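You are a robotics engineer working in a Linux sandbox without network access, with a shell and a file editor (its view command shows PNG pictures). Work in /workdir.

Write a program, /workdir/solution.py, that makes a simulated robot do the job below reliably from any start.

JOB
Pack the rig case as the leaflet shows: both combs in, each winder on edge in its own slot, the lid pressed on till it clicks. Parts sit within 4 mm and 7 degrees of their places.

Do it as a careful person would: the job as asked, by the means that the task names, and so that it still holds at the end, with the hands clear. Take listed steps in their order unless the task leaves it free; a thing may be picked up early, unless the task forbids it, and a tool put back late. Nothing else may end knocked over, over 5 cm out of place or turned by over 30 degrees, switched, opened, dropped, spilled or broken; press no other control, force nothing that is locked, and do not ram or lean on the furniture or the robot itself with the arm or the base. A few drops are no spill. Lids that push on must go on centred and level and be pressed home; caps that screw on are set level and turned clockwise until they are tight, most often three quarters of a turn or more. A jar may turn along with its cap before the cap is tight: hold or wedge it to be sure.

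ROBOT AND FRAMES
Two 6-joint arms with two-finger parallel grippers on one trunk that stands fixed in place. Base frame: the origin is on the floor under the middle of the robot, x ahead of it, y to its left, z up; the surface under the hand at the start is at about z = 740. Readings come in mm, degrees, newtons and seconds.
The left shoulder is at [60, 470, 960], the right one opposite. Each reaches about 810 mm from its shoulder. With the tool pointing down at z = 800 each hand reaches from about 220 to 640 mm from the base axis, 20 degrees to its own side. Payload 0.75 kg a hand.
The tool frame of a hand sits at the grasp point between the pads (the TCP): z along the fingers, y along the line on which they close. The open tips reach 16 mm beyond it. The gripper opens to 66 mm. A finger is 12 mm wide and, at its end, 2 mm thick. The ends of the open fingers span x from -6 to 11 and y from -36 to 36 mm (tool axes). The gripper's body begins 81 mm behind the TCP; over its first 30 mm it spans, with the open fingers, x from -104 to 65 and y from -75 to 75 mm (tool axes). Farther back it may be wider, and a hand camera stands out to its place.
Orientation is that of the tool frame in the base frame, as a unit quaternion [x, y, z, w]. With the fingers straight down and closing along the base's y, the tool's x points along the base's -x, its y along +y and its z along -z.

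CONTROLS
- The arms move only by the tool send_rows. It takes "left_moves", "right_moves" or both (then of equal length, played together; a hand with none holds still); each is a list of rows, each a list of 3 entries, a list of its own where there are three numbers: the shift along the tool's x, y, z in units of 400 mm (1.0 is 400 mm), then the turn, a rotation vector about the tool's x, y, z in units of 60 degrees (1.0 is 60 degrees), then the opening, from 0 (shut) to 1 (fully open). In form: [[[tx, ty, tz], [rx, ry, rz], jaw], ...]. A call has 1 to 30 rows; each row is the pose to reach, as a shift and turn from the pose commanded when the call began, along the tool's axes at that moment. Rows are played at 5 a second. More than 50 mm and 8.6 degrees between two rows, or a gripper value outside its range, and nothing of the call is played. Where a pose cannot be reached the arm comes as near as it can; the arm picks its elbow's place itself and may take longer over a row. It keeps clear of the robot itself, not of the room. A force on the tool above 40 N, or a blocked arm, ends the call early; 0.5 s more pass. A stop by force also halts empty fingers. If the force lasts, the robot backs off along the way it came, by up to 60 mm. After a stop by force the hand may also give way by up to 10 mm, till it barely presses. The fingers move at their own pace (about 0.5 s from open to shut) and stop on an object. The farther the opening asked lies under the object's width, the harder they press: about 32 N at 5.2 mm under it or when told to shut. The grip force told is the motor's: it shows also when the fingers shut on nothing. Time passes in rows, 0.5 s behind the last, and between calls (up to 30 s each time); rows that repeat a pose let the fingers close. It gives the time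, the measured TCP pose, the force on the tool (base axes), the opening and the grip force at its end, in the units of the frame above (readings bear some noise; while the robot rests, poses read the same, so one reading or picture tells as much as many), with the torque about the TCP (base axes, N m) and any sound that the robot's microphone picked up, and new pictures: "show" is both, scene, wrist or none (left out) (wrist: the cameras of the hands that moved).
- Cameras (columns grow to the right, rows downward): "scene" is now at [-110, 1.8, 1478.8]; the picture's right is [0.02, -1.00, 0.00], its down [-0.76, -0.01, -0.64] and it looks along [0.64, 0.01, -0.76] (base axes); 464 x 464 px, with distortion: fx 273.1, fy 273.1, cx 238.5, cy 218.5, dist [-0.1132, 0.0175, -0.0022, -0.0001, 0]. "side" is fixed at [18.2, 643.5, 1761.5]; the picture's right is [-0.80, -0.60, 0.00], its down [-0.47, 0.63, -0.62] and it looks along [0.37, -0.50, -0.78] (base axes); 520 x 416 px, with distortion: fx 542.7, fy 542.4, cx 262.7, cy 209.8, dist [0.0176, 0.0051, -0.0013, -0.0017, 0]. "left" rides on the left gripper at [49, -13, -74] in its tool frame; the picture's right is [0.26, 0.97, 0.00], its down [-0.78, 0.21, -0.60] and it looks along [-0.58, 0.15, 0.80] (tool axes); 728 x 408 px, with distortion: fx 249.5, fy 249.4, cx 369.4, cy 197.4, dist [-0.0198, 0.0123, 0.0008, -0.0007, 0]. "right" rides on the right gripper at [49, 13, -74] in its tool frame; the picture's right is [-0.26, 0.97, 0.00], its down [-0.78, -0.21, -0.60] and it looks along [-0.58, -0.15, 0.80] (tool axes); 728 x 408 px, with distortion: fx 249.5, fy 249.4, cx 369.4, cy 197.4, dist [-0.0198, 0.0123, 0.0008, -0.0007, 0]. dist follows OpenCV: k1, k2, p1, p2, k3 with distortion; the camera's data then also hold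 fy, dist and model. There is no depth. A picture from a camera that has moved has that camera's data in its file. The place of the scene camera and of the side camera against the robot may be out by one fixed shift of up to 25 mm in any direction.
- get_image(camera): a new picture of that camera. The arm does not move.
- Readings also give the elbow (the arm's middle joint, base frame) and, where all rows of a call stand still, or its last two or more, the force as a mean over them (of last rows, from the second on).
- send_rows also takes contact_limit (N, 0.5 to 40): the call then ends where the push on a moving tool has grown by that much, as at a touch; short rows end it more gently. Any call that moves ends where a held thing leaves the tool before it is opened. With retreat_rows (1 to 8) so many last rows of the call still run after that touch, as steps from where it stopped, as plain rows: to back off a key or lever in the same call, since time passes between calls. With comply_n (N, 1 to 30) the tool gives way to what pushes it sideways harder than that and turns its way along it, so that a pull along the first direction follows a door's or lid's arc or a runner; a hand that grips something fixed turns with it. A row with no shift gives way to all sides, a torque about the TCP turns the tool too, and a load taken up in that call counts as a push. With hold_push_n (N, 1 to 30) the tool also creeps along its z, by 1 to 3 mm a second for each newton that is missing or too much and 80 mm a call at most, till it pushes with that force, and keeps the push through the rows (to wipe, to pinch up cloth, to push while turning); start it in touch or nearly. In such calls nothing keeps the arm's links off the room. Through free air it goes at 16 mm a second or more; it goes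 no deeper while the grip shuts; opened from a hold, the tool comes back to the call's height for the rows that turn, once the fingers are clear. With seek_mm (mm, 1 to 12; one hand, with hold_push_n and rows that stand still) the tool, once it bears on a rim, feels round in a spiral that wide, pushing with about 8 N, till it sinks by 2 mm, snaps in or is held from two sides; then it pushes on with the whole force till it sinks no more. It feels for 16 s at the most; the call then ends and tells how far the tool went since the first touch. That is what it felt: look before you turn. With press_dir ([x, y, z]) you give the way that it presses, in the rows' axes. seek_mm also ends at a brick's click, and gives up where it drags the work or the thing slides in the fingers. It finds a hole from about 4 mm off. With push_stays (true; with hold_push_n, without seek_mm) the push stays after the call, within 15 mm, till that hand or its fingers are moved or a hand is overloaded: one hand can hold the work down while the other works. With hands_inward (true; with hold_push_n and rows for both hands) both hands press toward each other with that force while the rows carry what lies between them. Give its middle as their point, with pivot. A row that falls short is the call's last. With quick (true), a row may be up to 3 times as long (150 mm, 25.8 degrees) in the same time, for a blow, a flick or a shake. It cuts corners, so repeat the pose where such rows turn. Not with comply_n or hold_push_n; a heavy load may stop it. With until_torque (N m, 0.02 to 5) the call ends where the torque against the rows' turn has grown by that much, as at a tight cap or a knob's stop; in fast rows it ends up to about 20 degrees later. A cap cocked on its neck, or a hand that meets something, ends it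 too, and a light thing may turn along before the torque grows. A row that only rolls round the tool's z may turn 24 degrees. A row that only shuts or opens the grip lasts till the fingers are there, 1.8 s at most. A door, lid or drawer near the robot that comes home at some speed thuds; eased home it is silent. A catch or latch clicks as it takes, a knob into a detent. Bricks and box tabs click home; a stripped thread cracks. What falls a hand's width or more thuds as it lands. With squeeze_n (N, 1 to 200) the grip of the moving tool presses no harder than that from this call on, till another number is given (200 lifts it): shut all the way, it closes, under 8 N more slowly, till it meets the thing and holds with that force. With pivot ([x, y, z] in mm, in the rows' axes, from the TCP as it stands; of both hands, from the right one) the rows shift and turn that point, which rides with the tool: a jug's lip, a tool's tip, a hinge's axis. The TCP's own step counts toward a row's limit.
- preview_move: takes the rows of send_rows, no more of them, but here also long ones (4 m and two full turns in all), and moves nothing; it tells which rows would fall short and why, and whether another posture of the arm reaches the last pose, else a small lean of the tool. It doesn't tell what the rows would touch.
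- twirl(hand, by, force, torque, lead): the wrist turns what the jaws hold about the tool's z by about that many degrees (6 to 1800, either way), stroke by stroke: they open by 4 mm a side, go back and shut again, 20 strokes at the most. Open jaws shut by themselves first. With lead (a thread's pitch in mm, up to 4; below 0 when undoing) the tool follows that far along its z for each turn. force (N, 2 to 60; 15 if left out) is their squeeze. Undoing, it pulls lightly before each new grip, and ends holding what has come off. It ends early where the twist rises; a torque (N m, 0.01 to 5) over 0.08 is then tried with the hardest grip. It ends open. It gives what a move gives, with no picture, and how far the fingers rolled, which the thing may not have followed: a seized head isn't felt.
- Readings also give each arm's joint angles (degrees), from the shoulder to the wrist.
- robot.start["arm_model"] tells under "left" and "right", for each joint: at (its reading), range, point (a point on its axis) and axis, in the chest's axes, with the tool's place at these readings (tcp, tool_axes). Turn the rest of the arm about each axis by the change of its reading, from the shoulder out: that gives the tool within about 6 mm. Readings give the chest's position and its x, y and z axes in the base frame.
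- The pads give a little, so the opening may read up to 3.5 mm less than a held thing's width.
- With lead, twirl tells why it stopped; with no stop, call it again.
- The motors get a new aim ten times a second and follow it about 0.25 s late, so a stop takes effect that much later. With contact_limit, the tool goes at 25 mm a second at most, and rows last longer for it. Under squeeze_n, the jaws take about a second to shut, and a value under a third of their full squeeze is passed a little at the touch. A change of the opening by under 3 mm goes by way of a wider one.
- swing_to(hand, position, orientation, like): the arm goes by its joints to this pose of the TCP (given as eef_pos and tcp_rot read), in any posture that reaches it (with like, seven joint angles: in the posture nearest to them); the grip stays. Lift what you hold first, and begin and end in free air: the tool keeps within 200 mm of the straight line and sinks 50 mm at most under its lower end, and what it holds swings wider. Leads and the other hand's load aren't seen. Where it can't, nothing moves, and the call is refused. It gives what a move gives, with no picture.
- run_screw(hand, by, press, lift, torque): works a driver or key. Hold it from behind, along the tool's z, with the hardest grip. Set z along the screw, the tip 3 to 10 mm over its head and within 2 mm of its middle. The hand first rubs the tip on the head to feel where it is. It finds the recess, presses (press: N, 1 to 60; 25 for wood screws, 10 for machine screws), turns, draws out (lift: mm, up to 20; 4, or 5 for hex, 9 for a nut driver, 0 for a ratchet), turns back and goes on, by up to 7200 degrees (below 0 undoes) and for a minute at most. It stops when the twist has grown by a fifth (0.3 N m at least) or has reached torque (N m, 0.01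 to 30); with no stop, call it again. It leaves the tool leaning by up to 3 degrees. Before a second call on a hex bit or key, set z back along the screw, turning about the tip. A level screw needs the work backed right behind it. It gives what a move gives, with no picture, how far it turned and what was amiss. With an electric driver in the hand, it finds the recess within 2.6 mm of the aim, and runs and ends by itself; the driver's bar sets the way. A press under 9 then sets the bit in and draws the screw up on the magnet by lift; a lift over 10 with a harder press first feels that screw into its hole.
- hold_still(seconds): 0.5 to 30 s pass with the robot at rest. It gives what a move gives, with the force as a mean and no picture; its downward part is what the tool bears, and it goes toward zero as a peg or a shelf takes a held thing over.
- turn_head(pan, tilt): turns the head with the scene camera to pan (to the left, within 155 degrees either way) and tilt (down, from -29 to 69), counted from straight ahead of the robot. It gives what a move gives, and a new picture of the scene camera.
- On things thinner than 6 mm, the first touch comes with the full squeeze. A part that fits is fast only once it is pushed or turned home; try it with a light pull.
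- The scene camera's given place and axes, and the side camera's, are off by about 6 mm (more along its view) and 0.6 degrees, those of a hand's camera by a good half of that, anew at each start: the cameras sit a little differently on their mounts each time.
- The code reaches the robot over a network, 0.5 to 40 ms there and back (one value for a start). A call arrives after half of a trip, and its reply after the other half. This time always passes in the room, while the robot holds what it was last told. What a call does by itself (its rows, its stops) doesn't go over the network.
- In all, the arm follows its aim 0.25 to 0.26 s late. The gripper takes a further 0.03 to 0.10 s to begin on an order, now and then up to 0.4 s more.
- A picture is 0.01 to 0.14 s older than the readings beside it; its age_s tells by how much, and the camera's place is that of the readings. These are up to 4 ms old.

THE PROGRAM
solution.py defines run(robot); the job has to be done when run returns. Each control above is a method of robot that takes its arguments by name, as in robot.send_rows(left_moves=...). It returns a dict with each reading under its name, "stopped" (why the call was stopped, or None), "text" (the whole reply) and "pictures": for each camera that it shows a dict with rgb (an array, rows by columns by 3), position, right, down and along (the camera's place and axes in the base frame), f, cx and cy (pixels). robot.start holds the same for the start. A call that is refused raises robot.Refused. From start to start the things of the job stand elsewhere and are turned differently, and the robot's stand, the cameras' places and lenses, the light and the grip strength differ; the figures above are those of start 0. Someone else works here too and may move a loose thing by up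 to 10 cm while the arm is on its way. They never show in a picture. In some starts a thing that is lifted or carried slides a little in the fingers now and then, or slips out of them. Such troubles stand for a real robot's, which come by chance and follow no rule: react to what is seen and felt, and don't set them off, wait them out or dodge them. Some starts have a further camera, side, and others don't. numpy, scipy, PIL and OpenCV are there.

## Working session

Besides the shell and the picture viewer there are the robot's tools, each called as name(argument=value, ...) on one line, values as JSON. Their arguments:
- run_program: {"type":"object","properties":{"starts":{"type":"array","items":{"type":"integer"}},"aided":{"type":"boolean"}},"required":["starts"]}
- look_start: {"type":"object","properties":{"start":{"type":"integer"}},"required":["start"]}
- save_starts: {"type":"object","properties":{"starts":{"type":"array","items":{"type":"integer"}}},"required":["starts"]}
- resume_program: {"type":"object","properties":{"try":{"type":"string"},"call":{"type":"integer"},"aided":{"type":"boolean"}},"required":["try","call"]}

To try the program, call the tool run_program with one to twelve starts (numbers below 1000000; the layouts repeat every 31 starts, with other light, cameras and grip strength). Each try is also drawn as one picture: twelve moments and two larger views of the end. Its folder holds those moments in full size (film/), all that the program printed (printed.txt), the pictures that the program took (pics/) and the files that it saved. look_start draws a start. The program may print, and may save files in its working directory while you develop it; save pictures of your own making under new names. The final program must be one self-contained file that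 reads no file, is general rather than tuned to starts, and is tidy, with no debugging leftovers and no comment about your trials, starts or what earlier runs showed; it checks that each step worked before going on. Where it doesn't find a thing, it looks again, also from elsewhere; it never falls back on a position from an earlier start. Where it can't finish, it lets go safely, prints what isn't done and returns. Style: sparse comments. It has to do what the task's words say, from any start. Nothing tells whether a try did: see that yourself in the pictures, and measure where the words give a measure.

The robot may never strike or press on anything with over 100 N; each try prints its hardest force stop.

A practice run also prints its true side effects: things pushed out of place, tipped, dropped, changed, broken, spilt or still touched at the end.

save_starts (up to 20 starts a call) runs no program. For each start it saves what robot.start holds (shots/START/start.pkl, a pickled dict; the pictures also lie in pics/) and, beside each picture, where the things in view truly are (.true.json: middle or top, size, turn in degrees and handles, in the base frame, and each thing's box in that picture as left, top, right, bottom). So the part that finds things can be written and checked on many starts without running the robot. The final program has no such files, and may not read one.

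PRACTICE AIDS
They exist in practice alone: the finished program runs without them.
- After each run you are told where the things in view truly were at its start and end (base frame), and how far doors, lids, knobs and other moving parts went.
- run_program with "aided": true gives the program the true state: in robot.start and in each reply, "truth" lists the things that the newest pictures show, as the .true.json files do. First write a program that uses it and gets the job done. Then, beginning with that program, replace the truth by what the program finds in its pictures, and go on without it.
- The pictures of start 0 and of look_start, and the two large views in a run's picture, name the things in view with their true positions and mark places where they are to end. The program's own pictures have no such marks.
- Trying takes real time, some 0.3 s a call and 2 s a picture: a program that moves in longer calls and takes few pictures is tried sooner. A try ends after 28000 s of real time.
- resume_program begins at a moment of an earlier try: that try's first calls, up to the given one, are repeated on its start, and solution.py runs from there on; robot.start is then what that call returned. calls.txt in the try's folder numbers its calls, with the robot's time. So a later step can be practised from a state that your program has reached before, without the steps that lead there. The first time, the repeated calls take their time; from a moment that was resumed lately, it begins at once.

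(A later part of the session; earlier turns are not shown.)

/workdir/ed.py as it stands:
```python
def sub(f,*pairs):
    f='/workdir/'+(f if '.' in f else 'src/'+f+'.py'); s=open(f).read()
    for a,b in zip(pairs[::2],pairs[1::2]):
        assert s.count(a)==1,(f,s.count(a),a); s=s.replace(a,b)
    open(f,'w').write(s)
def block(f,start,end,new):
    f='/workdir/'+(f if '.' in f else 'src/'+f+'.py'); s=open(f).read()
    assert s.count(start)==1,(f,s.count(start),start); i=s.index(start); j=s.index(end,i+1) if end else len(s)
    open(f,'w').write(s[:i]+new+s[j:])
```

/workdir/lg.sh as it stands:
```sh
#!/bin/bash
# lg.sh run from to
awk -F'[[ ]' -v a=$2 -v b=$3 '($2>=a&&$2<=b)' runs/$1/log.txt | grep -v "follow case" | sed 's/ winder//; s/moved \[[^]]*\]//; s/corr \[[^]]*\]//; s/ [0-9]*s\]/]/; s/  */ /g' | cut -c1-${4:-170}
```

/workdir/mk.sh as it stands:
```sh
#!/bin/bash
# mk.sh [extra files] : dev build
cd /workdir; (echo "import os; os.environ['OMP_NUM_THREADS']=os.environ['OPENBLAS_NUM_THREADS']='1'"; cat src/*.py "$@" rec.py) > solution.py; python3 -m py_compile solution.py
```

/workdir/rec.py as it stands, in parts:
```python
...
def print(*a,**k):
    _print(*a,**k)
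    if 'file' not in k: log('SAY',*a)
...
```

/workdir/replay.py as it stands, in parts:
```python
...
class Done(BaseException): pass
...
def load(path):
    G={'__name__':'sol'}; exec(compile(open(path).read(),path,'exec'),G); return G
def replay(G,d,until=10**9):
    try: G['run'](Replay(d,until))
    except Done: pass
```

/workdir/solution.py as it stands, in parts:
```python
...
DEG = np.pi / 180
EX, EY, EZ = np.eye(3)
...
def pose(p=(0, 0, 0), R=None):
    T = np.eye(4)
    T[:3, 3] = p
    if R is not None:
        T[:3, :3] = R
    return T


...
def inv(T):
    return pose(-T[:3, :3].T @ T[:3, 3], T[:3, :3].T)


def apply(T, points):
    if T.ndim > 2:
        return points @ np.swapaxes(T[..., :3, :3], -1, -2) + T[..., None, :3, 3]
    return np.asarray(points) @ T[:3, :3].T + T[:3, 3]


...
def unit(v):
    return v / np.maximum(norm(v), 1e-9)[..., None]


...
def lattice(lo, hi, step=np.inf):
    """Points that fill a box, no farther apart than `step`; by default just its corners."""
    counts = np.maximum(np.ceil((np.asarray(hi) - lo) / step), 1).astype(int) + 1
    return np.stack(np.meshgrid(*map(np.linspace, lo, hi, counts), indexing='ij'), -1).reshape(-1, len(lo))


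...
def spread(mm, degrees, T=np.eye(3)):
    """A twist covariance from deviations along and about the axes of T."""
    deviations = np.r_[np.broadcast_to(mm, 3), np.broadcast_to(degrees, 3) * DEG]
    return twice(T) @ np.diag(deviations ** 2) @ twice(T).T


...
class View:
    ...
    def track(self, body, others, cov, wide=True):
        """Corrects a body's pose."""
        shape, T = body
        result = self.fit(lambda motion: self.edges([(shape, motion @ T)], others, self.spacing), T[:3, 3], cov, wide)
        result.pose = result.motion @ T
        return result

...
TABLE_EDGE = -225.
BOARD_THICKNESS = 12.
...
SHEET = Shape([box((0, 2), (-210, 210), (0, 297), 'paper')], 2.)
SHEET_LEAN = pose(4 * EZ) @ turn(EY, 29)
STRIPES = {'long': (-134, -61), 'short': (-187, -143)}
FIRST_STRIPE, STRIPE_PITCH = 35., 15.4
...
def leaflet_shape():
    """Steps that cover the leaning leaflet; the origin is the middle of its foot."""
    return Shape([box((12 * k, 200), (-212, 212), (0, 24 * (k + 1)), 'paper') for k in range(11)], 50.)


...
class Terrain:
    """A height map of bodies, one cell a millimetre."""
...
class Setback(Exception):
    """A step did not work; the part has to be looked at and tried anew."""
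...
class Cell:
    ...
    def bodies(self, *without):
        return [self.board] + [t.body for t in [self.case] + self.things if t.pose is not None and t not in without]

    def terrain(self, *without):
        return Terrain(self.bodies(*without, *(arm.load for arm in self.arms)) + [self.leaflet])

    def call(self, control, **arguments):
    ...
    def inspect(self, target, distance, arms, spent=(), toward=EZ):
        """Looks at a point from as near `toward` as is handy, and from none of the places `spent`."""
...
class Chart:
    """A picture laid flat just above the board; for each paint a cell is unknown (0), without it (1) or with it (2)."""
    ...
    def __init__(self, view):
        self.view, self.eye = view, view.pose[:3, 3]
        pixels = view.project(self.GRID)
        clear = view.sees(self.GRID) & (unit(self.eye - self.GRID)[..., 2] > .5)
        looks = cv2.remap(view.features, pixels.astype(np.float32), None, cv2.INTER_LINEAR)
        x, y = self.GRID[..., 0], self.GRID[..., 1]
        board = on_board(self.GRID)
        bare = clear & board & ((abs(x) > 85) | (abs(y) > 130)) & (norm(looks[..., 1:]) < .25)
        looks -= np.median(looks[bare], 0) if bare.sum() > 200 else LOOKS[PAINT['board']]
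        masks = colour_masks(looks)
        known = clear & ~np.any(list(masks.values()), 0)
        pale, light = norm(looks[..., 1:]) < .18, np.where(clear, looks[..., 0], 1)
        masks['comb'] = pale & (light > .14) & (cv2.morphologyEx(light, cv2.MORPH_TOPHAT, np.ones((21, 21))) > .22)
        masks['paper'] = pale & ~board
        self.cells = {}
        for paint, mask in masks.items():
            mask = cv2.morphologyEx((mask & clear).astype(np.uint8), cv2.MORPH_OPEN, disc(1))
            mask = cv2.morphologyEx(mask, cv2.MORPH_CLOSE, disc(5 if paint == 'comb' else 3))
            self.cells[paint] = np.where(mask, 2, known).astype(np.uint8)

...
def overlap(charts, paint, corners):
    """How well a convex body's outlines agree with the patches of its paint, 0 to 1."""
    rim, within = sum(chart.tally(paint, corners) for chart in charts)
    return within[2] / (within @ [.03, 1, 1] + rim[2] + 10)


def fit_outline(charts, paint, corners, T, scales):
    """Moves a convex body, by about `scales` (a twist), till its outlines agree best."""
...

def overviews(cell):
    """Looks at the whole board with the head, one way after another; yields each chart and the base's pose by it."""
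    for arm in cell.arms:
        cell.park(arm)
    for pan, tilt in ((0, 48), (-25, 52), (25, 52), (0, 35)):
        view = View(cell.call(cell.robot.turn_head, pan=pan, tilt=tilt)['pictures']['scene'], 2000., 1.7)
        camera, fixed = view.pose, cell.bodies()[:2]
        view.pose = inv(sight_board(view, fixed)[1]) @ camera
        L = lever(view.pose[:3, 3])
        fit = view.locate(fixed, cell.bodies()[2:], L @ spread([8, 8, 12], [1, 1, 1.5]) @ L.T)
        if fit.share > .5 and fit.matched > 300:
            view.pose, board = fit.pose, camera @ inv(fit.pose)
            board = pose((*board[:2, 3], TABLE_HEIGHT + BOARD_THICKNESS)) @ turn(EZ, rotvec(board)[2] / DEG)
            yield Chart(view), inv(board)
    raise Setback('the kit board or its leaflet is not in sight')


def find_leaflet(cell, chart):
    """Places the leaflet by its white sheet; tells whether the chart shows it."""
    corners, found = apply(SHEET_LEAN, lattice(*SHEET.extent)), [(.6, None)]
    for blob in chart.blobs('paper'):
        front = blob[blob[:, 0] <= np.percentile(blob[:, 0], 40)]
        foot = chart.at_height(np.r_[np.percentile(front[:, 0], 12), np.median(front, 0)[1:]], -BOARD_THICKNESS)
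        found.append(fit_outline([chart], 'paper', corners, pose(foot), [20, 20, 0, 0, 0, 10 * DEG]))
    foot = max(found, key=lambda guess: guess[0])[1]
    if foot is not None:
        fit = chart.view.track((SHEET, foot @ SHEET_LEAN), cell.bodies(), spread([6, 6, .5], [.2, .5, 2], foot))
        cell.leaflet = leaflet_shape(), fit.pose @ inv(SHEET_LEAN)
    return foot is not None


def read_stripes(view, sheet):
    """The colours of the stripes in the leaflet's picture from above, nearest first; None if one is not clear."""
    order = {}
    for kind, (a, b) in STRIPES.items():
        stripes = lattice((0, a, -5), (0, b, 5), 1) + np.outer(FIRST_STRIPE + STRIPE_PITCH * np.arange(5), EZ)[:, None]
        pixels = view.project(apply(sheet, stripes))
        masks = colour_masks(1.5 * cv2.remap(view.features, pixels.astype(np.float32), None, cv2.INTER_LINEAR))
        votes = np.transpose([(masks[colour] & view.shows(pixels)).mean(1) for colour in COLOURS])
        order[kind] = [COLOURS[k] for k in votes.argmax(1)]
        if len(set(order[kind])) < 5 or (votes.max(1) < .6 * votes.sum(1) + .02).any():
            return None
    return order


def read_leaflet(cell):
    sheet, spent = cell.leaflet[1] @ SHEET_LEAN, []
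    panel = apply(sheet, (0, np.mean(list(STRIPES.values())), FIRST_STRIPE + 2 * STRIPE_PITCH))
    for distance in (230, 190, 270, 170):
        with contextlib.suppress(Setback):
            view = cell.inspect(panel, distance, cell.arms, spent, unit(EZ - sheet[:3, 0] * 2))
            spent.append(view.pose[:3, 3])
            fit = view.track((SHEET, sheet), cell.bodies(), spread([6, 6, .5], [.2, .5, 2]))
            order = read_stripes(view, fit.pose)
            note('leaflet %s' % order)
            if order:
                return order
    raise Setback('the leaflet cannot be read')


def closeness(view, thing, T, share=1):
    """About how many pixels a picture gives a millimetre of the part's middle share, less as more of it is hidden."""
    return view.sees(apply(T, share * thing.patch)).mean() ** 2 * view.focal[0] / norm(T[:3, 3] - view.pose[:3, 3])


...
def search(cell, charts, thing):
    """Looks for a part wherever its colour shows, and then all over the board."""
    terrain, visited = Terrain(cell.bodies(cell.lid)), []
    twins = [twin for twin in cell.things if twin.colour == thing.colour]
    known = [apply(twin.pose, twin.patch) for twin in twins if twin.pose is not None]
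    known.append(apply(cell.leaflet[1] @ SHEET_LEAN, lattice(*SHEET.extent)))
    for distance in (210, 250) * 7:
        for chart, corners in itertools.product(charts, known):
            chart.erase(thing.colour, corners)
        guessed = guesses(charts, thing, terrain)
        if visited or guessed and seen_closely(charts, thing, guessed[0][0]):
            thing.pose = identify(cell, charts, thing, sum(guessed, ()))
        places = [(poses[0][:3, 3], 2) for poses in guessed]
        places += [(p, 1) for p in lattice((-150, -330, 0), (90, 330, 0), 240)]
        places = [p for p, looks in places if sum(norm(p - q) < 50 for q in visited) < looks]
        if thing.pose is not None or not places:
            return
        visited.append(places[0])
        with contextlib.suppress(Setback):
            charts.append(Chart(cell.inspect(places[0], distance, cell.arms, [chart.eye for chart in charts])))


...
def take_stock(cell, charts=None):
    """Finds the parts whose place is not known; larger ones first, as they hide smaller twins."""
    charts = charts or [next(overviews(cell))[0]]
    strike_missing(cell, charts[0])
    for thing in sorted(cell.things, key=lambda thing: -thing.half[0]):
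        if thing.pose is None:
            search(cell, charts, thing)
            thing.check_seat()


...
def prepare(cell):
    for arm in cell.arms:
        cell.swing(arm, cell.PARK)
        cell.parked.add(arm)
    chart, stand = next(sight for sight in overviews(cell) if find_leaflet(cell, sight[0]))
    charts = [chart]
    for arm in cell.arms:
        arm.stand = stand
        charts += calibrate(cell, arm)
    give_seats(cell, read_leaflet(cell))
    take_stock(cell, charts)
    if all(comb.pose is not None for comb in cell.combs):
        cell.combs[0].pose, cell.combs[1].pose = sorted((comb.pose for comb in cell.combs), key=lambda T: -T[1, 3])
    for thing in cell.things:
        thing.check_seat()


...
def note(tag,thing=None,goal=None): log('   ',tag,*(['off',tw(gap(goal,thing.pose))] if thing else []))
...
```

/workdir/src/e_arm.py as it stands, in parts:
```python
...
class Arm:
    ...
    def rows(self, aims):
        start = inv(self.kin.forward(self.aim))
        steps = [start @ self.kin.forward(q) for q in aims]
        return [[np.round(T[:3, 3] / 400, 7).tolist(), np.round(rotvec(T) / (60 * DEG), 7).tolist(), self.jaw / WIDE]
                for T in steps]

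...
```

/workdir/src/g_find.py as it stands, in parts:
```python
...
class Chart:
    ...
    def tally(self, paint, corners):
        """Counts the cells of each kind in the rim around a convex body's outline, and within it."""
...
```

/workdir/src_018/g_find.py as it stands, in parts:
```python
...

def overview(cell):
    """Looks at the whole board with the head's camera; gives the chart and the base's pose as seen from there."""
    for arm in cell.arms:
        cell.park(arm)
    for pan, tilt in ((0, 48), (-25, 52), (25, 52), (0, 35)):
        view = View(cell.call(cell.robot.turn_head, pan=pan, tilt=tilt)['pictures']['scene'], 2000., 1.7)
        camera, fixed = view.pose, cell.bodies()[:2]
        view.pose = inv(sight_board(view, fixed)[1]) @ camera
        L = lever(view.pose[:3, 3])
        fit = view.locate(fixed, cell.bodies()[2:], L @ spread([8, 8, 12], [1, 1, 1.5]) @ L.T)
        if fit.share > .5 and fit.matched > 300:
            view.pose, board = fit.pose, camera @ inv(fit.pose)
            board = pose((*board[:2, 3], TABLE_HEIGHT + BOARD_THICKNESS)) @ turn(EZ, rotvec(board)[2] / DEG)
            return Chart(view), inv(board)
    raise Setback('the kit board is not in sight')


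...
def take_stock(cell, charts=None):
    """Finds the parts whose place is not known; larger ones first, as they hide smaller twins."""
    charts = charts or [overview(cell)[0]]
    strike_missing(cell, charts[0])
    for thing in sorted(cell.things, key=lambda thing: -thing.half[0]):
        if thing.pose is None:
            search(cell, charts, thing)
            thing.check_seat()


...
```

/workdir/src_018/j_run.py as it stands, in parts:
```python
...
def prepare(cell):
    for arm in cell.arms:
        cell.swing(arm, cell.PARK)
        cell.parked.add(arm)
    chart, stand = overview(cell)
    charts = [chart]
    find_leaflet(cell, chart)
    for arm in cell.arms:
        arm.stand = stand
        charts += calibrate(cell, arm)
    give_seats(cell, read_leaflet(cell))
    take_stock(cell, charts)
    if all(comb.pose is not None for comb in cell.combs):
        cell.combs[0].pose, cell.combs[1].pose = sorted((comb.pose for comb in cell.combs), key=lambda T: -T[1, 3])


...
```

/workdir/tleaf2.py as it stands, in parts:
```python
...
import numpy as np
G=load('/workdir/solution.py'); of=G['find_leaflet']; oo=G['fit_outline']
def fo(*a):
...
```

save_starts(starts=[12419,12420,12421,12422,12423,12424,12425,12426,12427,12428,12429,12430,12431,12432,12433,12434,12435,12436,12437,12438])

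```text
shots/12419: start.pkl, pics/000_scene.true.json, pics/000_right.true.json, pics/000_left.true.json, pics/000_side.true.json
shots/12420: start.pkl, pics/000_scene.true.json, pics/000_right.true.json, pics/000_left.true.json, pics/000_side.true.json
shots/12421: start.pkl, pics/000_scene.true.json, pics/000_right.true.json, pics/000_left.true.json, pics/000_side.true.json
shots/12422: start.pkl, pics/000_scene.true.json, pics/000_right.true.json, pics/000_left.true.json, pics/000_side.true.json
shots/12423: start.pkl, pics/000_scene.true.json, pics/000_right.true.json, pics/000_left.true.json, pics/000_side.true.json
shots/12424: start.pkl, pics/000_scene.true.json, pics/000_right.true.json, pics/000_left.true.json, pics/000_side.true.json
shots/12425: start.pkl, pics/000_scene.true.json, pics/000_right.true.json, pics/000_left.true.json, pics/000_side.true.json
shots/12426: start.pkl, pics/000_scene.true.json, pics/000_right.true.json, pics/000_left.true.json, pics/000_side.true.json
shots/12427: start.pkl, pics/000_scene.true.json, pics/000_right.true.json, pics/000_left.true.json, pics/000_side.true.json
shots/12428: start.pkl, pics/000_scene.true.json, pics/000_right.true.json, pics/000_left.true.json, pics/000_side.true.json
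shots/12429: start.pkl, pics/000_scene.true.json, pics/000_right.true.json, pics/000_left.true.json, pics/000_side.true.json
shots/12430: start.pkl, pics/000_scene.true.json, pics/000_right.true.json, pics/000_left.true.json, pics/000_side.true.json
shots/12431: start.pkl, pics/000_scene.true.json, pics/000_right.true.json, pics/000_left.true.json, pics/000_side.true.json
shots/12432: start.pkl, pics/000_scene.true.json, pics/000_right.true.json, pics/000_left.true.json, pics/000_side.true.json
shots/12433: start.pkl, pics/000_scene.true.json, pics/000_right.true.json, pics/000_left.true.json, pics/000_side.true.json
shots/12434: start.pkl, pics/000_scene.true.json, pics/000_right.true.json, pics/000_left.true.json, pics/000_side.true.json
shots/12435: start.pkl, pics/000_scene.true.json, pics/000_right.true.json, pics/000_left.true.json, pics/000_side.true.json
shots/12436: start.pkl, pics/000_scene.true.json, pics/000_right.true.json, pics/000_left.true.json, pics/000_side.true.json
shots/12437: start.pkl, pics/000_scene.true.json, pics/000_right.true.json, pics/000_left.true.json, pics/000_side.true.json
shots/12438: start.pkl, pics/000_scene.true.json, pics/000_right.true.json, pics/000_left.true.json, pics/000_side.true.json
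```

save_starts(starts=[12439,12440,12441,12442,12443,12444,12445,12446,12447,12448,12449,12450,12451,12452,12453,12454,12455,12456,12457,12458])

```text
shots/12439: start.pkl, pics/000_scene.true.json, pics/000_right.true.json, pics/000_left.true.json, pics/000_side.true.json
shots/12440: start.pkl, pics/000_scene.true.json, pics/000_right.true.json, pics/000_left.true.json, pics/000_side.true.json
shots/12441: start.pkl, pics/000_scene.true.json, pics/000_right.true.json, pics/000_left.true.json, pics/000_side.true.json
shots/12442: start.pkl, pics/000_scene.true.json, pics/000_right.true.json, pics/000_left.true.json, pics/000_side.true.json
shots/12443: start.pkl, pics/000_scene.true.json, pics/000_right.true.json, pics/000_left.true.json, pics/000_side.true.json
shots/12444: start.pkl, pics/000_scene.true.json, pics/000_right.true.json, pics/000_left.true.json, pics/000_side.true.json
shots/12445: start.pkl, pics/000_scene.true.json, pics/000_right.true.json, pics/000_left.true.json, pics/000_side.true.json
shots/12446: start.pkl, pics/000_scene.true.json, pics/000_right.true.json, pics/000_left.true.json, pics/000_side.true.json
shots/12447: start.pkl, pics/000_scene.true.json, pics/000_right.true.json, pics/000_left.true.json, pics/000_side.true.json
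shots/12448: start.pkl, pics/000_scene.true.json, pics/000_right.true.json, pics/000_left.true.json, pics/000_side.true.json
shots/12449: start.pkl, pics/000_scene.true.json, pics/000_right.true.json, pics/000_left.true.json, pics/000_side.true.json
shots/12450: start.pkl, pics/000_scene.true.json, pics/000_right.true.json, pics/000_left.true.json, pics/000_side.true.json
shots/12451: start.pkl, pics/000_scene.true.json, pics/000_right.true.json, pics/000_left.true.json, pics/000_side.true.json
shots/12452: start.pkl, pics/000_scene.true.json, pics/000_right.true.json, pics/000_left.true.json, pics/000_side.true.json
shots/12453: start.pkl, pics/000_scene.true.json, pics/000_right.true.json, pics/000_left.true.json, pics/000_side.true.json
shots/12454: start.pkl, pics/000_scene.true.json, pics/000_right.true.json, pics/000_left.true.json, pics/000_side.true.json
shots/12455: start.pkl, pics/000_scene.true.json, pics/000_right.true.json, pics/000_left.true.json, pics/000_side.true.json
shots/12456: start.pkl, pics/000_scene.true.json, pics/000_right.true.json, pics/000_left.true.json, pics/000_side.true.json
shots/12457: start.pkl, pics/000_scene.true.json, pics/000_right.true.json, pics/000_left.true.json, pics/000_side.true.json
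shots/12458: start.pkl, pics/000_scene.true.json, pics/000_right.true.json, pics/000_left.true.json, pics/000_side.true.json
```

save_starts(starts=[12459,12460,12461,12462,12463,12464,12465,12466,12467,12468,12469,12470,12471,12472,12473,12474,12475,12476,12477,12478])

```text
shots/12459: start.pkl, pics/000_scene.true.json, pics/000_right.true.json, pics/000_left.true.json, pics/000_side.true.json
shots/12460: start.pkl, pics/000_scene.true.json, pics/000_right.true.json, pics/000_left.true.json, pics/000_side.true.json
shots/12461: start.pkl, pics/000_scene.true.json, pics/000_right.true.json, pics/000_left.true.json, pics/000_side.true.json
shots/12462: start.pkl, pics/000_scene.true.json, pics/000_right.true.json, pics/000_left.true.json, pics/000_side.true.json
shots/12463: start.pkl, pics/000_scene.true.json, pics/000_right.true.json, pics/000_left.true.json, pics/000_side.true.json
shots/12464: start.pkl, pics/000_scene.true.json, pics/000_right.true.json, pics/000_left.true.json, pics/000_side.true.json
shots/12465: start.pkl, pics/000_scene.true.json, pics/000_right.true.json, pics/000_left.true.json, pics/000_side.true.json
shots/12466: start.pkl, pics/000_scene.true.json, pics/000_right.true.json, pics/000_left.true.json, pics/000_side.true.json
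shots/12467: start.pkl, pics/000_scene.true.json, pics/000_right.true.json, pics/000_left.true.json, pics/000_side.true.json
shots/12468: start.pkl, pics/000_scene.true.json, pics/000_right.true.json, pics/000_left.true.json, pics/000_side.true.json
shots/12469: start.pkl, pics/000_scene.true.json, pics/000_right.true.json, pics/000_left.true.json, pics/000_side.true.json
shots/12470: start.pkl, pics/000_scene.true.json, pics/000_right.true.json, pics/000_left.true.json, pics/000_side.true.json
shots/12471: start.pkl, pics/000_scene.true.json, pics/000_right.true.json, pics/000_left.true.json, pics/000_side.true.json
shots/12472: start.pkl, pics/000_scene.true.json, pics/000_right.true.json, pics/000_left.true.json, pics/000_side.true.json
shots/12473: start.pkl, pics/000_scene.true.json, pics/000_right.true.json, pics/000_left.true.json, pics/000_side.true.json
shots/12474: start.pkl, pics/000_scene.true.json, pics/000_right.true.json, pics/000_left.true.json, pics/000_side.true.json
shots/12475: start.pkl, pics/000_scene.true.json, pics/000_right.true.json, pics/000_left.true.json, pics/000_side.true.json
shots/12476: start.pkl, pics/000_scene.true.json, pics/000_right.true.json, pics/000_left.true.json, pics/000_side.true.json
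shots/12477: start.pkl, pics/000_scene.true.json, pics/000_right.true.json, pics/000_left.true.json, pics/000_side.true.json
shots/12478: start.pkl, pics/000_scene.true.json, pics/000_right.true.json, pics/000_left.true.json, pics/000_side.true.json
```

```bash
cd /workdir && export OMP_NUM_THREADS=1 && cat > expo.py <<'E'
import glob,cv2,numpy as np,re
F={}
for d in glob.glob('shots/*')+glob.glob('runs/*'):
    F[int(re.findall(r'\d+$',d)[0])]=d
print(len(F)); rows=[]
for cam in ('scene','left','right'):
    S=[]
    for s,d in F.items():
        im=cv2.imread(f'{d}/pics/000_{cam}.png')
        if im is not None: S.append((im.mean(),(im.max(2)>250).mean(),s,im))
    S.sort(key=lambda t:t[0]); print(cam,[(t[2],int(t[0]),round(t[1],2)) for t in S[:4]+S[-8:]],np.percentile([t[0] for t in S],[10,50,90]).round())
    ims=[]
    for t in S[:2]+S[-4:]:
        im=cv2.resize(t[3],(260,260 if cam=='scene' else 146),interpolation=cv2.INTER_AREA); cv2.putText(im,str(t[2]),(5,20),0,.6,(0,200,0),2); ims.append(im)
    rows.append(np.hstack(ims))
cv2.imwrite('v/a.png',np.vstack(rows))
E
python3 expo.py 2>/dev/null | sed 's/np.float64//g'
```

```text
174
scene [(88, 76, (0.0)), (12476, 79, (0.0)), (37, 80, (0.0)), (3104, 80, (0.0)), (12446, 134, (0.1)), (12435, 134, (0.03)), (12460, 135, (0.02)), (2, 136, (0.03)), (6213, 137, (0.03)), (3101, 138, (0.07)), (12451, 149, (0.11)), (9330, 180, (0.43))] [ 88. 101. 123.]
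left [(88, 66, (0.0)), (12433, 67, (0.0)), (12406, 72, (0.0)), (12409, 77, (0.0)), (12468, 128, (0.14)), (3101, 129, (0.06)), (9326, 129, (0.1)), (12460, 129, (0.04)), (6226, 131, (0.15)), (12431, 131, (0.1)), (6212, 134, (0.13)), (12428, 134, (0.13))] [ 86. 100. 120.]
right [(80, 78, (0.0)), (12433, 78, (0.0)), (6204, 80, (0.0)), (26, 82, (0.0)), (65, 124, (0.06)), (12472, 125, (0.06)), (12469, 127, (0.06)), (12, 127, (0.06)), (6209, 127, (0.09)), (2, 133, (0.07)), (74, 134, (0.2)), (3101, 148, (0.17))] [ 90. 101. 120.]
```

View /workdir/v/a.png

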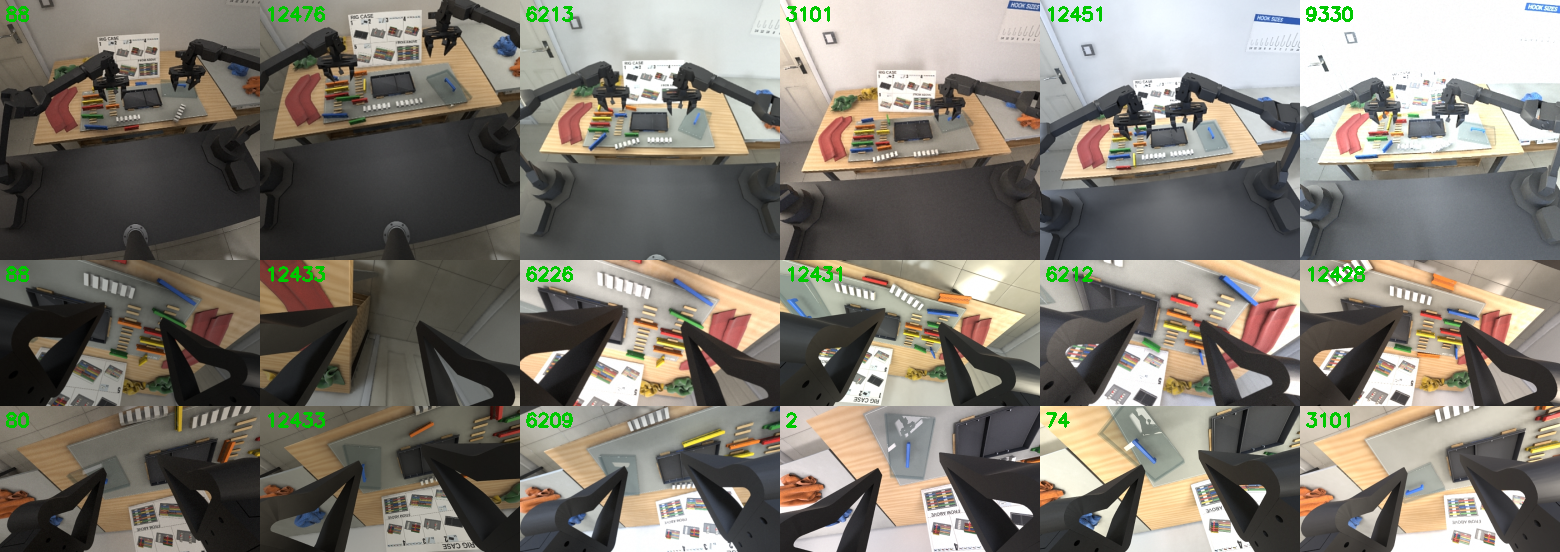

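```bash
cd /workdir && export OMP_NUM_THREADS=1 && cp solution.py /tmp/sol026.py && PYTHONPATH=. python3 - <<'E'
from ed import *
block('g_find','def find_leaflet','def read_stripes','''def find_leaflet(charts):
    """The pose of the leaflet's foot, by its white sheet."""
    corners = apply(SHEET_LEAN, lattice(*SHEET.extent))
    feet = [pose((x, y, -BOARD_THICKNESS)) for x, y in lattice((140, -400), (340, 400), 40)]
    foot = max(feet, key=lambda T: overlap(charts, 'paper', apply(T, corners)))
    return fit_outline(charts, 'paper', corners, foot, [20, 20, 0, 0, 0, 10 * DEG])[1]


''')
block('g_find','def read_leaflet','def closeness','''def read_leaflet(cell, charts):
    """Finds the leaflet and reads the winders' order from it."""
    panel, spent = (0, np.mean(list(STRIPES.values())), FIRST_STRIPE + 2 * STRIPE_PITCH), []
    cov = spread([6, 6, .5], [.2, .5, 2])
    for distance in (230, 190, 270, 170, 210, 250):
        with contextlib.suppress(Setback):
            sheet = charts[0].view.track((SHEET, find_leaflet(charts) @ SHEET_LEAN), cell.bodies(), cov).pose
            cell.leaflet = sheet @ inv(SHEET_LEAN)
            view = cell.inspect(apply(sheet, panel), distance, cell.arms, spent, unit(EZ - sheet[:3, 0] * 2))
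            spent.append(view.pose[:3, 3])
            charts = charts + [Chart(view)]
            order = read_stripes(view, view.track((SHEET, sheet), cell.bodies(), cov).pose)
            note('leaflet %s' % order)
            if order:
                return order
    raise Setback('the leaflet cannot be read')


''')
sub('g_find',"raise Setback('the kit board or its leaflet is not in sight')","raise Setback('the kit board is not in sight')",
'def overviews(cell):\n    """Looks at the whole board with the head, one way after another; yields each chart and the base\'s pose by it."""',
'def overview(cell):\n    """Looks for the whole board with the head, one way after another; gives the chart and the base\'s pose by it."""',
'yield Chart(view), inv(board)','return Chart(view), inv(board)',
'[next(overviews(cell))[0]]','[overview(cell)[0]]',
'cell.leaflet[1] @ SHEET_LEAN, lattice','cell.leaflet @ SHEET_LEAN, lattice',
"masks['paper'] = pale & ~board","masks['paper'] = pale & ~board & (looks[..., 2] < .5 * np.percentile(np.r_[looks[table, 2], .4], 80))",
'''        bare = clear & board &''','''        table = clear & ~board & (x > TABLE_EDGE)
        bare = clear & board &''')
sub('j_run','chart, stand = next(sight for sight in overviews(cell) if find_leaflet(cell, sight[0]))','chart, stand = overview(cell)','read_leaflet(cell))','read_leaflet(cell, charts))')
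sub('f_cell','''        return Terrain(self.bodies(*without, *(arm.load for arm in self.arms)) + [self.leaflet])
''','''        leaflet = [(leaflet_shape(), self.leaflet)] * (self.leaflet is not None)
        return Terrain(self.bodies(*without, *(arm.load for arm in self.arms)) + leaflet)
''')
E
./mk.sh; cat > tleaf3.py <<'E'
import sys,time
from replay import *
import numpy as np
np.set_printoptions(suppress=True,precision=0)
for d in sys.argv[1:]:
    G=load('/workdir/solution.py'); O=load('/tmp/sol026.py'); G['Arm'].astray=lambda *a:False
    orl,ors=G['read_leaflet'],G['read_stripes']; S={}
    def rs(v,T): S['T']=T@G['inv'](G['SHEET_LEAN']); S['v']=v; return ors(v,T)
    def rl(cell,charts):
        t=time.time(); F=G['find_leaflet'](charts); t=time.time()-t
        sc=G['overlap'](charts,'paper',G['apply'](F@G['SHEET_LEAN'],G['lattice'](*G['SHEET'].extent)))
        O['find_leaflet'](cell,O['Chart'](charts[0].view)); old=cell.leaflet[1]; cell.leaflet=None
        try: o=orl(cell,charts)
        except BaseException: o=None
        f=lambda T:G['tw'](G['gap'](S['T'],T))[[0,1,5]]
        print(d[5:],S['T'][:2,3],'%.2f'%sc,'outline',f(F),'new',f(cell.leaflet),'old',f(old),o=={'long': ['red', 'yellow', 'blue', 'orange', 'green'], 'short': ['blue', 'green', 'orange', 'red', 'yellow']},G['Rec'].n,flush=True); raise Done()
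    G['read_leaflet'],G['read_stripes']=rl,rs
    replay(G,d,34)
E
ls -d runs/02[456]* | xargs -P2 -n6 python3 tleaf3.py | sort | sed 's/\. */ /g;s/  */ /g'
```

```text
 ~^^^^^
 print(d[5:],S['T'][:2,3],'% 2f'%sc,'outline',f(F),'new',f(cell leaflet),'old',f(old),o=={'long': ['red', 'yellow', 'blue', 'orange', 'green'], 'short': ['blue', 'green', 'orange', 'red', 'yellow']},G['Rec'] n,flush=True); raise Done()
024_start6201 [203 29 ] 0 79 outline [-0 0 0 ] new [1 0 0 ] old [-0 0 0 ] True 26
024_start6202 [197 -84 ] 0 81 outline [ 0 1 -1 ] new [ 1 2 -1 ] old [ 0 2 -1 ] True 26
024_start6203 [211 -39 ] 0 81 outline [-2 1 -0 ] new [ 1 2 -0 ] old [ 1 2 -0 ] True 26
024_start6206 [343 -10 ] 0 70 outline [-0 3 1 ] new [-124 5 -12 ] old [-125 4 -12 ] False 28
024_start6212 [171 -6 ] 0 85 outline [-1 1 -0 ] new [-1 1 -0 ] old [-1 1 -0 ] True 26
024_start6218 [214 -74 ] 0 78 outline [-2 2 -0 ] new [ 0 1 -0 ] old [-0 1 -0 ] True 26
024_start6220 [218 7 ] 0 79 outline [-1 1 0 ] new [1 1 0 ] old [1 1 0 ] True 26
024_start6223 [204 10 ] 0 81 outline [-1 -0 0 ] new [ 1 0 -0 ] old [ 1 1 -0 ] True 26
024_start6224 [197 -19 ] 0 79 outline [-1 0 -0 ] new [ 0 1 -0 ] old [-0 1 -0 ] True 26
024_start6226 [213 32 ] 0 81 outline [-1 -0 -0 ] new [-0 0 -0 ] old [-1 0 -0 ] True 26
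024_start6227 [183 -9 ] 0 76 outline [-2 1 -0 ] new [-0 0 -0 ] old [-1 0 -0 ] True 26
024_start6228 [191 -14 ] 0 81 outline [-0 1 -0 ] new [ 0 -0 -0 ] old [-0 -0 -0 ] True 26
025_start6200 [ 190 -101 ] 0 78 outline [-2 1 0 ] new [-1 0 -0 ] old [-1 1 -1 ] True 26
025_start6204 [328 -38 ] 0 72 outline [-6 -1 7 ] new [0 0 0 ] old [-132 -15 -4 ] False 28
025_start6205 [205 12 ] 0 79 outline [ 0 -1 0 ] new [ 2 -1 0 ] old [ 1 -1 0 ] True 26
025_start6207 [192 -27 ] 0 80 outline [-0 1 -0 ] new [ 2 0 -0 ] old [ 2 0 -0 ] True 26
025_start6208 [194 32 ] 0 80 outline [1 1 0 ] new [ 3 -0 1 ] old [2 0 0 ] True 26
025_start6209 [210 1 ] 0 81 outline [-5 -0 0 ] new [-3 2 -0 ] old [-4 2 -0 ] True 26
025_start6210 [220 -29 ] 0 75 outline [-0 -0 -0 ] new [ 0 -0 -0 ] old [-0 -0 -0 ] True 26
025_start6211 [221 -13 ] 0 81 outline [-1 -1 0 ] new [ 1 -0 0 ] old [ 1 0 -0 ] True 26
025_start6213 [190 -31 ] 0 80 outline [-2 1 -1 ] new [-1 1 -0 ] old [-1 1 -0 ] True 26
025_start6214 [183 -9 ] 0 82 outline [-1 -1 0 ] new [-1 -0 -0 ] old [-2 0 -0 ] True 26
025_start6215 [194 -42 ] 0 83 outline [-2 1 -1 ] new [ 0 1 -0 ] old [ 0 1 -0 ] True 26
025_start6216 [178 -8 ] 0 81 outline [-1 -1 0 ] new [-1 1 -0 ] old [-2 1 -0 ] True 26
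026_start6204 [329 -38 ] 0 72 outline [-6 0 3 ] new [0 0 0 ] old [-131 -13 -5 ] False 28
026_start9302 [197 -84 ] 0 80 outline [-1 -1 -0 ] new [-0 1 -0 ] old [-1 1 -0 ] True 26
026_start9317 [205 -19 ] 0 80 outline [-2 -1 0 ] new [-2 0 0 ] old [-2 0 0 ] True 26
026_start9319 [217 -1 ] 0 78 outline [-1 -1 0 ] new [ 0 0 -0 ] old [-0 0 -0 ] True 26
026_start9321 [189 -35 ] 0 83 outline [-1 -3 0 ] new [ 0 0 -0 ] old [-0 0 -0 ] True 26
026_start9322 [218 -56 ] 0 79 outline [ 0 0 -0 ] new [ 2 0 -0 ] old [ 2 1 -0 ] True 26
026_start9325 [209 14 ] 0 74 outline [-4 1 0 ] new [-3 1 -0 ] old [-3 1 0 ] True 26
026_start9326 [213 32 ] 0 80 outline [-1 -0 0 ] new [ 0 -0 -0 ] old [-0 -0 -0 ] True 26
026_start9328 [191 -14 ] 0 79 outline [-2 -1 0 ] new [-1 -0 -0 ] old [-2 0 -0 ] True 26
026_start9329 [204 36 ] 0 75 outline [-2 0 -0 ] new [-2 1 0 ] old [-3 1 0 ] True 26
026_start9330 [210 7 ] 0 78 outline [ 4 -0 -1 ] new [ 0 0 -0 ] old [ -54 -215 -11 ] False 34
CRASH af3 py", line 16, in rl
DIVERGED at 28 send_rows ['left_moves'] send_rows ['right_moves', 'show']
KeyError: 'T'
```

```bash
cd /workdir && export OMP_NUM_THREADS=1 && PYTHONPATH=. python3 - <<'E'
from ed import *
sub('g_find',"foot = max(feet, key=lambda T: overlap(charts, 'paper', apply(T, corners)))","foot = max(feet, key=lambda T: sum(chart.tally('paper', apply(T, corners))[1] @ [0, -1, 1] for chart in charts))")
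E
./mk.sh; ls -d runs/02[0-6]* runs/01[89]* | xargs -P2 -n6 python3 tleaf3.py | sort | sed 's/\. */ /g;s/  */ /g;s/old .*\]//' | awk '{print}' | cut -c4-90 | paste - - 
```

```text
	^^^^
int(d[5:],S['T'][:2,3],'% 2f'%sc,'outline',f(F),'new',f(cell leaflet),'old',f(old),o=={	_start13 [190 -31 ] 0 80 outline [-1 1 -1 ] new [ 0 1 -0 ]  True 26
_start14 [183 -9 ] 0 83 outline [-1 -3 1 ] new [-0 -0 0 ]  True 26	_start15 [195 -42 ] 0 81 outline [-1 1 -0 ] new [-2 1 -0 ]  True 26
_start17 [205 -20 ] 0 79 outline [-1 -1 -0 ] new [-1 1 -0 ]  True 26	_start19 [218 -2 ] 0 81 outline [-0 -1 0 ] new [ 2 1 -0 ]  True 26
_start21 [189 -35 ] 0 84 outline [-1 -2 -0 ] new [-2 -0 -0 ]  True 26	_start22 [218 -56 ] 0 80 outline [-4 -0 -0 ] new [-1 0 -0 ]  True 26
_start30 [215 6 ] 0 75 outline [-3 -1 -0 ] new [-2 -0 -0 ]  True 26	_start37 [218 -4 ] 0 82 outline [-2 -2 0 ] new [-2 -0 0 ]  True 26
_start64 [197 -81 ] 0 81 outline [-1 -3 -0 ] new [ 1 -0 -1 ]  True 26	_start65 [211 -39 ] 0 79 outline [-1 1 -0 ] new [-1 1 -0 ]  True 26
_start68 [218 -4 ] 0 79 outline [-3 -3 1 ] new [-1 -2 1 ]  True 26	_start73 [221 -13 ] 0 80 outline [-4 0 0 ] new [-1 1 -0 ]  True 26
_start74 [171 -6 ] 0 87 outline [-1 0 0 ] new [ 1 0 -0 ]  True 26	_start80 [213 -74 ] 0 79 outline [-1 1 0 ] new [ 0 1 -0 ]  True 26
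_start85 [204 10 ] 0 83 outline [-1 -1 -0 ] new [-0 -0 -0 ]  True 26	_start86 [197 -20 ] 0 80 outline [-2 -1 0 ] new [-2 0 -0 ]  True 26
_start87 [210 15 ] 0 76 outline [-1 1 -0 ] new [ 1 1 -0 ]  True 26	_start88 [212 31 ] 0 77 outline [ 0 1 -0 ] new [ 2 1 -0 ]  True 26
_start89 [183 -9 ] 0 75 outline [-1 -0 0 ] new [-0 0 -0 ]  True 26	_start90 [191 -15 ] 0 80 outline [-1 -3 -0 ] new [1 0 0 ]  True 26
_start3100 [ 190 -101 ] 0 74 outline [-1 3 -1 ] new [ 0 1 -0 ]  True 26	_start3101 [203 29 ] 0 78 outline [-2 -1 1 ] new [-1 0 0 ]  True 26
_start3102 [197 -84 ] 0 80 outline [-1 -1 -0 ] new [2 0 0 ]  True 26	_start3104 [198 -52 ] 0 76 outline [-1 -0 -0 ] new [ 0 1 -1 ]  True 26
_start3105 [205 12 ] 0 77 outline [-1 -0 0 ] new [ 1 -1 0 ]  True 26	_start3107 [192 -27 ] 0 80 outline [ 0 0 -1 ] new [ 3 0 -0 ]  True 26
_start3108 [194 32 ] 0 74 outline [-1 1 0 ] new [2 0 0 ]  True 26	_start3109 [209 2 ] 0 77 outline [-0 1 0 ] new [ 2 2 -0 ]  True 26
_start3110 [220 -29 ] 0 76 outline [-0 1 -1 ] new [ 1 1 -0 ]  True 26	_start3116 [178 -8 ] 0 81 outline [-1 -2 -0 ] new [-1 1 -0 ]  True 26
_start3120 [218 7 ] 0 77 outline [-2 -1 1 ] new [-0 0 -0 ]  True 26	_start3129 [204 37 ] 0 76 outline [-2 -2 0 ] new [-0 -1 -0 ]  True 26
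_start6201 [203 29 ] 0 79 outline [-1 -0 0 ] new [ 1 -0 0 ]  True 26	_start6202 [197 -84 ] 0 81 outline [ 0 1 -1 ] new [ 1 2 -1 ]  True 26
_start6203 [211 -39 ] 0 81 outline [-2 1 -0 ] new [ 1 2 -0 ]  True 26	_start6206 [218 -4 ] 0 79 outline [-2 -0 0 ] new [-0 -1 0 ]  True 26
_start6212 [171 -6 ] 0 85 outline [-1 1 -0 ] new [-1 1 -0 ]  True 26	_start6218 [214 -74 ] 0 78 outline [-2 2 -0 ] new [ 0 1 -0 ]  True 26
_start6220 [218 7 ] 0 79 outline [-1 1 0 ] new [1 1 0 ]  True 26	_start6223 [204 10 ] 0 81 outline [-1 -0 0 ] new [ 1 0 -0 ]  True 26
_start6224 [197 -19 ] 0 79 outline [-1 -0 0 ] new [ 0 1 -0 ]  True 26	_start6226 [213 32 ] 0 81 outline [-1 -0 -0 ] new [-0 0 -0 ]  True 26
_start6227 [183 -9 ] 0 76 outline [-2 1 -0 ] new [-0 0 -0 ]  True 26	_start6228 [191 -14 ] 0 81 outline [-0 1 -0 ] new [ 0 -0 -0 ]  True 26
_start6200 [ 190 -101 ] 0 78 outline [-2 1 0 ] new [-1 0 -0 ]  True 26	_start6204 [198 -52 ] 0 76 outline [-0 -1 -0 ] new [-1 -0 -0 ]  True 26
_start6205 [205 12 ] 0 79 outline [ 0 -1 0 ] new [ 2 -1 0 ]  True 26	_start6207 [192 -27 ] 0 80 outline [-0 1 -0 ] new [ 2 0 -0 ]  True 26
_start6208 [194 32 ] 0 80 outline [-0 0 -0 ] new [ 3 -0 1 ]  True 26	_start6209 [210 1 ] 0 81 outline [-5 -0 0 ] new [-3 2 -0 ]  True 26
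_start6210 [220 -29 ] 0 75 outline [-0 -0 -0 ] new [ 0 -0 -0 ]  True 26	_start6211 [221 -13 ] 0 81 outline [-0 1 -0 ] new [1 0 0 ]  True 26
_start6213 [190 -31 ] 0 80 outline [-2 1 -1 ] new [-1 1 -0 ]  True 26	_start6214 [183 -9 ] 0 82 outline [-1 -1 0 ] new [-1 -0 -0 ]  True 26
_start6215 [194 -42 ] 0 83 outline [-2 1 -1 ] new [ 0 1 -0 ]  True 26	_start6216 [178 -8 ] 0 81 outline [-1 -1 0 ] new [-1 1 -0 ]  True 26
_start6204 [198 -52 ] 0 76 outline [-1 -0 -1 ] new [-0 1 -1 ]  True 26	_start9302 [197 -84 ] 0 80 outline [-1 -1 -0 ] new [-0 1 -0 ]  True 26
_start9317 [205 -19 ] 0 80 outline [-3 -2 0 ] new [-2 0 0 ]  True 26	_start9319 [217 -1 ] 0 78 outline [-1 -1 0 ] new [ 0 0 -0 ]  True 26
_start9321 [189 -35 ] 0 83 outline [-1 -3 0 ] new [ 0 0 -0 ]  True 26	_start9322 [218 -56 ] 0 79 outline [ 0 0 -0 ] new [ 2 0 -0 ]  True 26
_start9325 [209 14 ] 0 74 outline [-4 1 0 ] new [-3 1 -0 ]  True 26	_start9326 [213 32 ] 0 80 outline [-1 -0 0 ] new [ 0 -0 -0 ]  True 26
_start9328 [191 -14 ] 0 79 outline [-2 -1 0 ] new [-1 -0 -0 ]  True 26	_start9329 [204 36 ] 0 75 outline [-2 0 -0 ] new [-2 1 0 ]  True 26
_start9330 [210 7 ] 0 77 outline [ 2 -0 -1 ] new [-1 0 -0 ]  False 34	SH af3 py", line 16, in rl
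Error: 'T'	[ WARN:0@14.471] global loadsave.cpp:275 findDecoder imread_('runs/021_start3102/pics/000_right.png'): can't open/read file: check file path/integrity
Traceback (most recent call last):
  File "/workdir/tleaf3.py", line 18, in <module>
    replay(G,d,34)
    ~~~~~~^^^^^^^^
  File "/workdir/replay.py", line 29, in replay
    try: G['run'](Replay(d,until))
                  ~~~~~~^^^^^^^^^
  File "/workdir/replay.py", line 16, in __init__
    s.d=d; s.L=records(d)[:until+1]; s.n=0; s.start=with_rgb(d,0,s.L[0][2]); s.nums=sorted({int(os.path.basename(f).split('_')[0]) for f in glob.glob(d+'/pics/*.png')})[1:]
                                                    ~~~~~~~~^^^^^^^^^^^^^^^
  File "/workdir/replay.py", line 11, in with_rgb
    r=dict(r); r['pictures']={c:{**p,'rgb':cv2.imread('%s/pics/%03d_%s.png'%(d,n,c))[...,::-1]} for c,p in r['pictures'].items()}
                                           ~~~~~~~~~~~~~~~~~~~~~~~~~~~~~~~~~~~~~~~~~^^^^^^^^^^
TypeError: 'NoneType' object is not subscriptable
```

```bash
cd /workdir && export OMP_NUM_THREADS=1 && python3 tleaf3.py runs/026_start9303 | head -3 | cut -c1-200; ./lg.sh 026_start9303 24 28; ./lg.sh 026_start9328 136 150 | grep -v EXTRA; echo;  ./lg.sh 026_start9328 425 459 | grep -v "EXTRA\|look\|follow comb"
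```

```text
CRASH af3.py", line 16, in rl
    print(d[5:],S['T'][:2,3],'%.2f'%sc,'outline',f(F),'new',f(cell.leaflet),'old',f(old),o=={'long': ['red', 'yellow', 'blue', 'orange', 'green'], 'short': ['blue', 'green', 'orange', 'red', 'yellow']
                ~^^^^^
[24] look right mount 1.00 n 357 share 0.61 w 66.0
[26] look right mount 1.00 n 528 share 0.83 w 66.0
[28] look right mount 1.00 n 427 share 0.78 w 66.0
[138] look left UNLOCATED n 38 share 1.0 w 65.5
[138] follow long orange True 31 0.18 
[138] dragged off [1.1 -9. 0.3 -0.8 0.2 -0.2]
[138] PLAN long orange at [171.7 334. -7.2] left pass cost 7.5 face 1 pad [36. 0. 3.4] pitch 24.0 skew [0. 0. 8.] goal [-113.8 -7.6 85. ] lean 45.0
[141] look left n 368 share 0.94 w 65.5
[141] follow long orange True 119 0.98 
[145] look left n 314 share 0.96 w 41.6
[145] follow long orange True 137 0.96 
[147] grasp off [-1.9 -1.2 -1.1 0.4 0.5 0.4]
[148] STOPPED stopped in row 1 (left hand): the force on the tool passed its limit at 40 N (the readings are from after the stop); the commanded pose is now the measured 
[148] SAY long orange: stopped in row 1 (left hand): the force on the tool passed its limit at 40 N (the readings are from after the stop); the commanded pose is now the 
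[150] move left err [4.3 0.8 12.5 -0.1 -1.5 0.3] dq*10 [1. -12.4 2. -1.5 -4.9 0.2] q [-2. 62. 37. -24. 71. -98.]

[427] follow short orange True 81 0.84 
[429] grasp off [-0.2 -0.8 -0.5 1.4 0.3 0.2]
[434] follow short orange True 53 0.71 
[434] held [0. 1. 0.]
[436] follow short orange True 62 0.71 
[437] aligned off [-1.2 -1.5 27.2 -0.2 0.2 0.1]
[438] follow short orange True 49 0.53 
[438] p 0.0 f 2.9 w 0 off [-1. -4. 28. 0.7 0.2 0.1]
[439] p 0.0 f 0.5 w 0 off [0.2 -1. 23.5 0.6 0.4 0. ]
[440] p 0.6 f 0.6 w 0 off [-0.2 -1.1 20.6 0.4 0.5 0. ]
[441] p 0.0 f 0.4 w 0 off [1.9 1.1 16.5 0.5 0.4 -0. ]
[442] p 0.0 f 3.9 w 0 off [1.7 0.9 14.9 0.6 0.4 -0.1]
[443] p 0.3 f 2.5 w 0 off [1.5 0.4 13.7 0.5 0.4 -0.1]
[444] p 0.3 f 3.8 w 0 off [0.9 -0.6 10.2 0.4 0.4 -0.2]
[445] p 0.7 f 2.4 w 0 off [0.6 -1.3 5.8 0.4 0.3 -0.3]
[446] p 2.6 f 8.1 w 0 off [0.6 -2. 2.7 0.5 0.2 -0.3]
[447] p 5.5 f 6.1 w 0 off [0.8 -1.7 2.8 0.5 0.1 -0.3]
[448] centred off [1.5 -0.3 2.7 0.7 0. -0.3]
[451] follow short orange True 59 0.68 
[451] released off [1.1 4.5 7.8 2.3 -0.6 -0.9]
[453] confirm short orange 30 0.24
[457] confirm short orange 20 0.16
[459] confirm short orange 26 0.26
[459] follow short orange True 63 0.56 
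[459] SAY short orange: does not sit right
```

```bash
cd /workdir && ./lg.sh 026_start9329 95 200 | grep -v "EXTRA\|look\|follow comb" | cut -c1-150 | grep -v "\] p 0\.\|\] p 1\."
```

```text
[97] released off [-1.1 0.2 0. 0.3 -0.2 -0.3]
[97] PLAN long green at [-78.9 312.1 14.7] left home cost 15.82 face 0 pad [36. 0. 8.] pitch 40.0 skew [0. 0. 0.] goal [51.2 45.4 22.1] lean 8.07
[101] follow long green True 111 0.96 
[105] follow long green True 124 0.98 
[106] grasp off [0.2 0.1 0.4 -0.6 0.3 0.5]
[109] follow long green True 95 0.96 
[109] held [-0. -2. 0.]
[111] follow long green True 88 0.9 
[112] aligned off [-0.6 0.9 30.5 0.2 -0. -0.1]
[113] follow long green True 83 0.86 
[119] p 2.9 f 3.6 w 0 off [-0.1 -1.8 7.3 4.7 -0. 0.4]
[120] p 6.5 f 9.8 w 0 off [0.5 -2.9 6.4 4.4 -0. 0.5]
[121] centred off [-0.2 -2.8 2.7 4.6 0. 0.4]
[122] centred off [-0.5 -2.3 0.8 4.5 0.2 0.5]
[125] follow long green True 71 0.61 
[125] released off [3.3 -3.4 2.2 3.6 2.5 2.5]
[127] confirm long green 43 0.30
[130] confirm long green 29 0.15
[132] follow long green True 116 0.92 
[132] SAY long green: does not sit right
[138] confirm comb 98 0.91
[140] confirm comb 248 0.91
[140] PLAN long green at [54.7 40.8 26.6] left home cost 20.12 face 0 pad [48. 0. 8.] pitch 32.0 skew [-10. 0. -0.] goal [51.3 44.8 21.9] lean 8.01
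[142] follow long green True 68 0.68 
[142] missing short orange 52 0
[146] identify short orange 0.64
[146] PLAN long green at [53.2 40.8 26.9] left home cost 19.63 face 0 pad [48. 0. 8.] pitch 32.0 skew [-5. -0.3 8. ] goal [51.3 44.8 21.9] lean 8.01
[148] follow long green True 84 0.82 
[152] follow long green True 92 0.84 
[154] grasp off [1.3 -0.2 1.8 0. 0.3 0.1]
[157] follow long green True 56 0.73 
[157] held [0. 5. -0.]
[159] follow long green True 62 0.81 
[160] aligned off [0.3 -0.9 31.2 -0.3 -0.2 -0.1]
[161] follow long green True 67 0.86 
[162] p 3.5 f 3.2 w 0 off [0.6 -1.6 30.5 0.5 -0.3 -0.1]
[163] p 4.2 f 3.9 w 0 off [1. -1.9 30.8 0.6 -0.3 -0.1]
[169] p 2.0 f 4.8 w 0 off [1.3 0.9 17.5 0.7 -0. 0.6]
[174] p 4.5 f 5.4 w 0 off [2.3 0.8 4.7 0.5 -0.3 1.8]
[177] follow long green False 43 0.42 
[177] SAY long green: not where it was set down
[182] identify long green 0.00
[184] identify long green 0.13
[186] identify long green 0.11
[189] identify long green 0.77
[195] confirm comb 92 0.88
[197] confirm comb 7 0.03
[197] PLAN long green at [53.2 48. 40.3] left aside cost 6.97 face 0 pad [0. 0. 8.] pitch 40.0 skew [0. 0. 0.] goal [-115. 60. 15.] lean 0.0
[199] follow long green True 108 0.88 
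```

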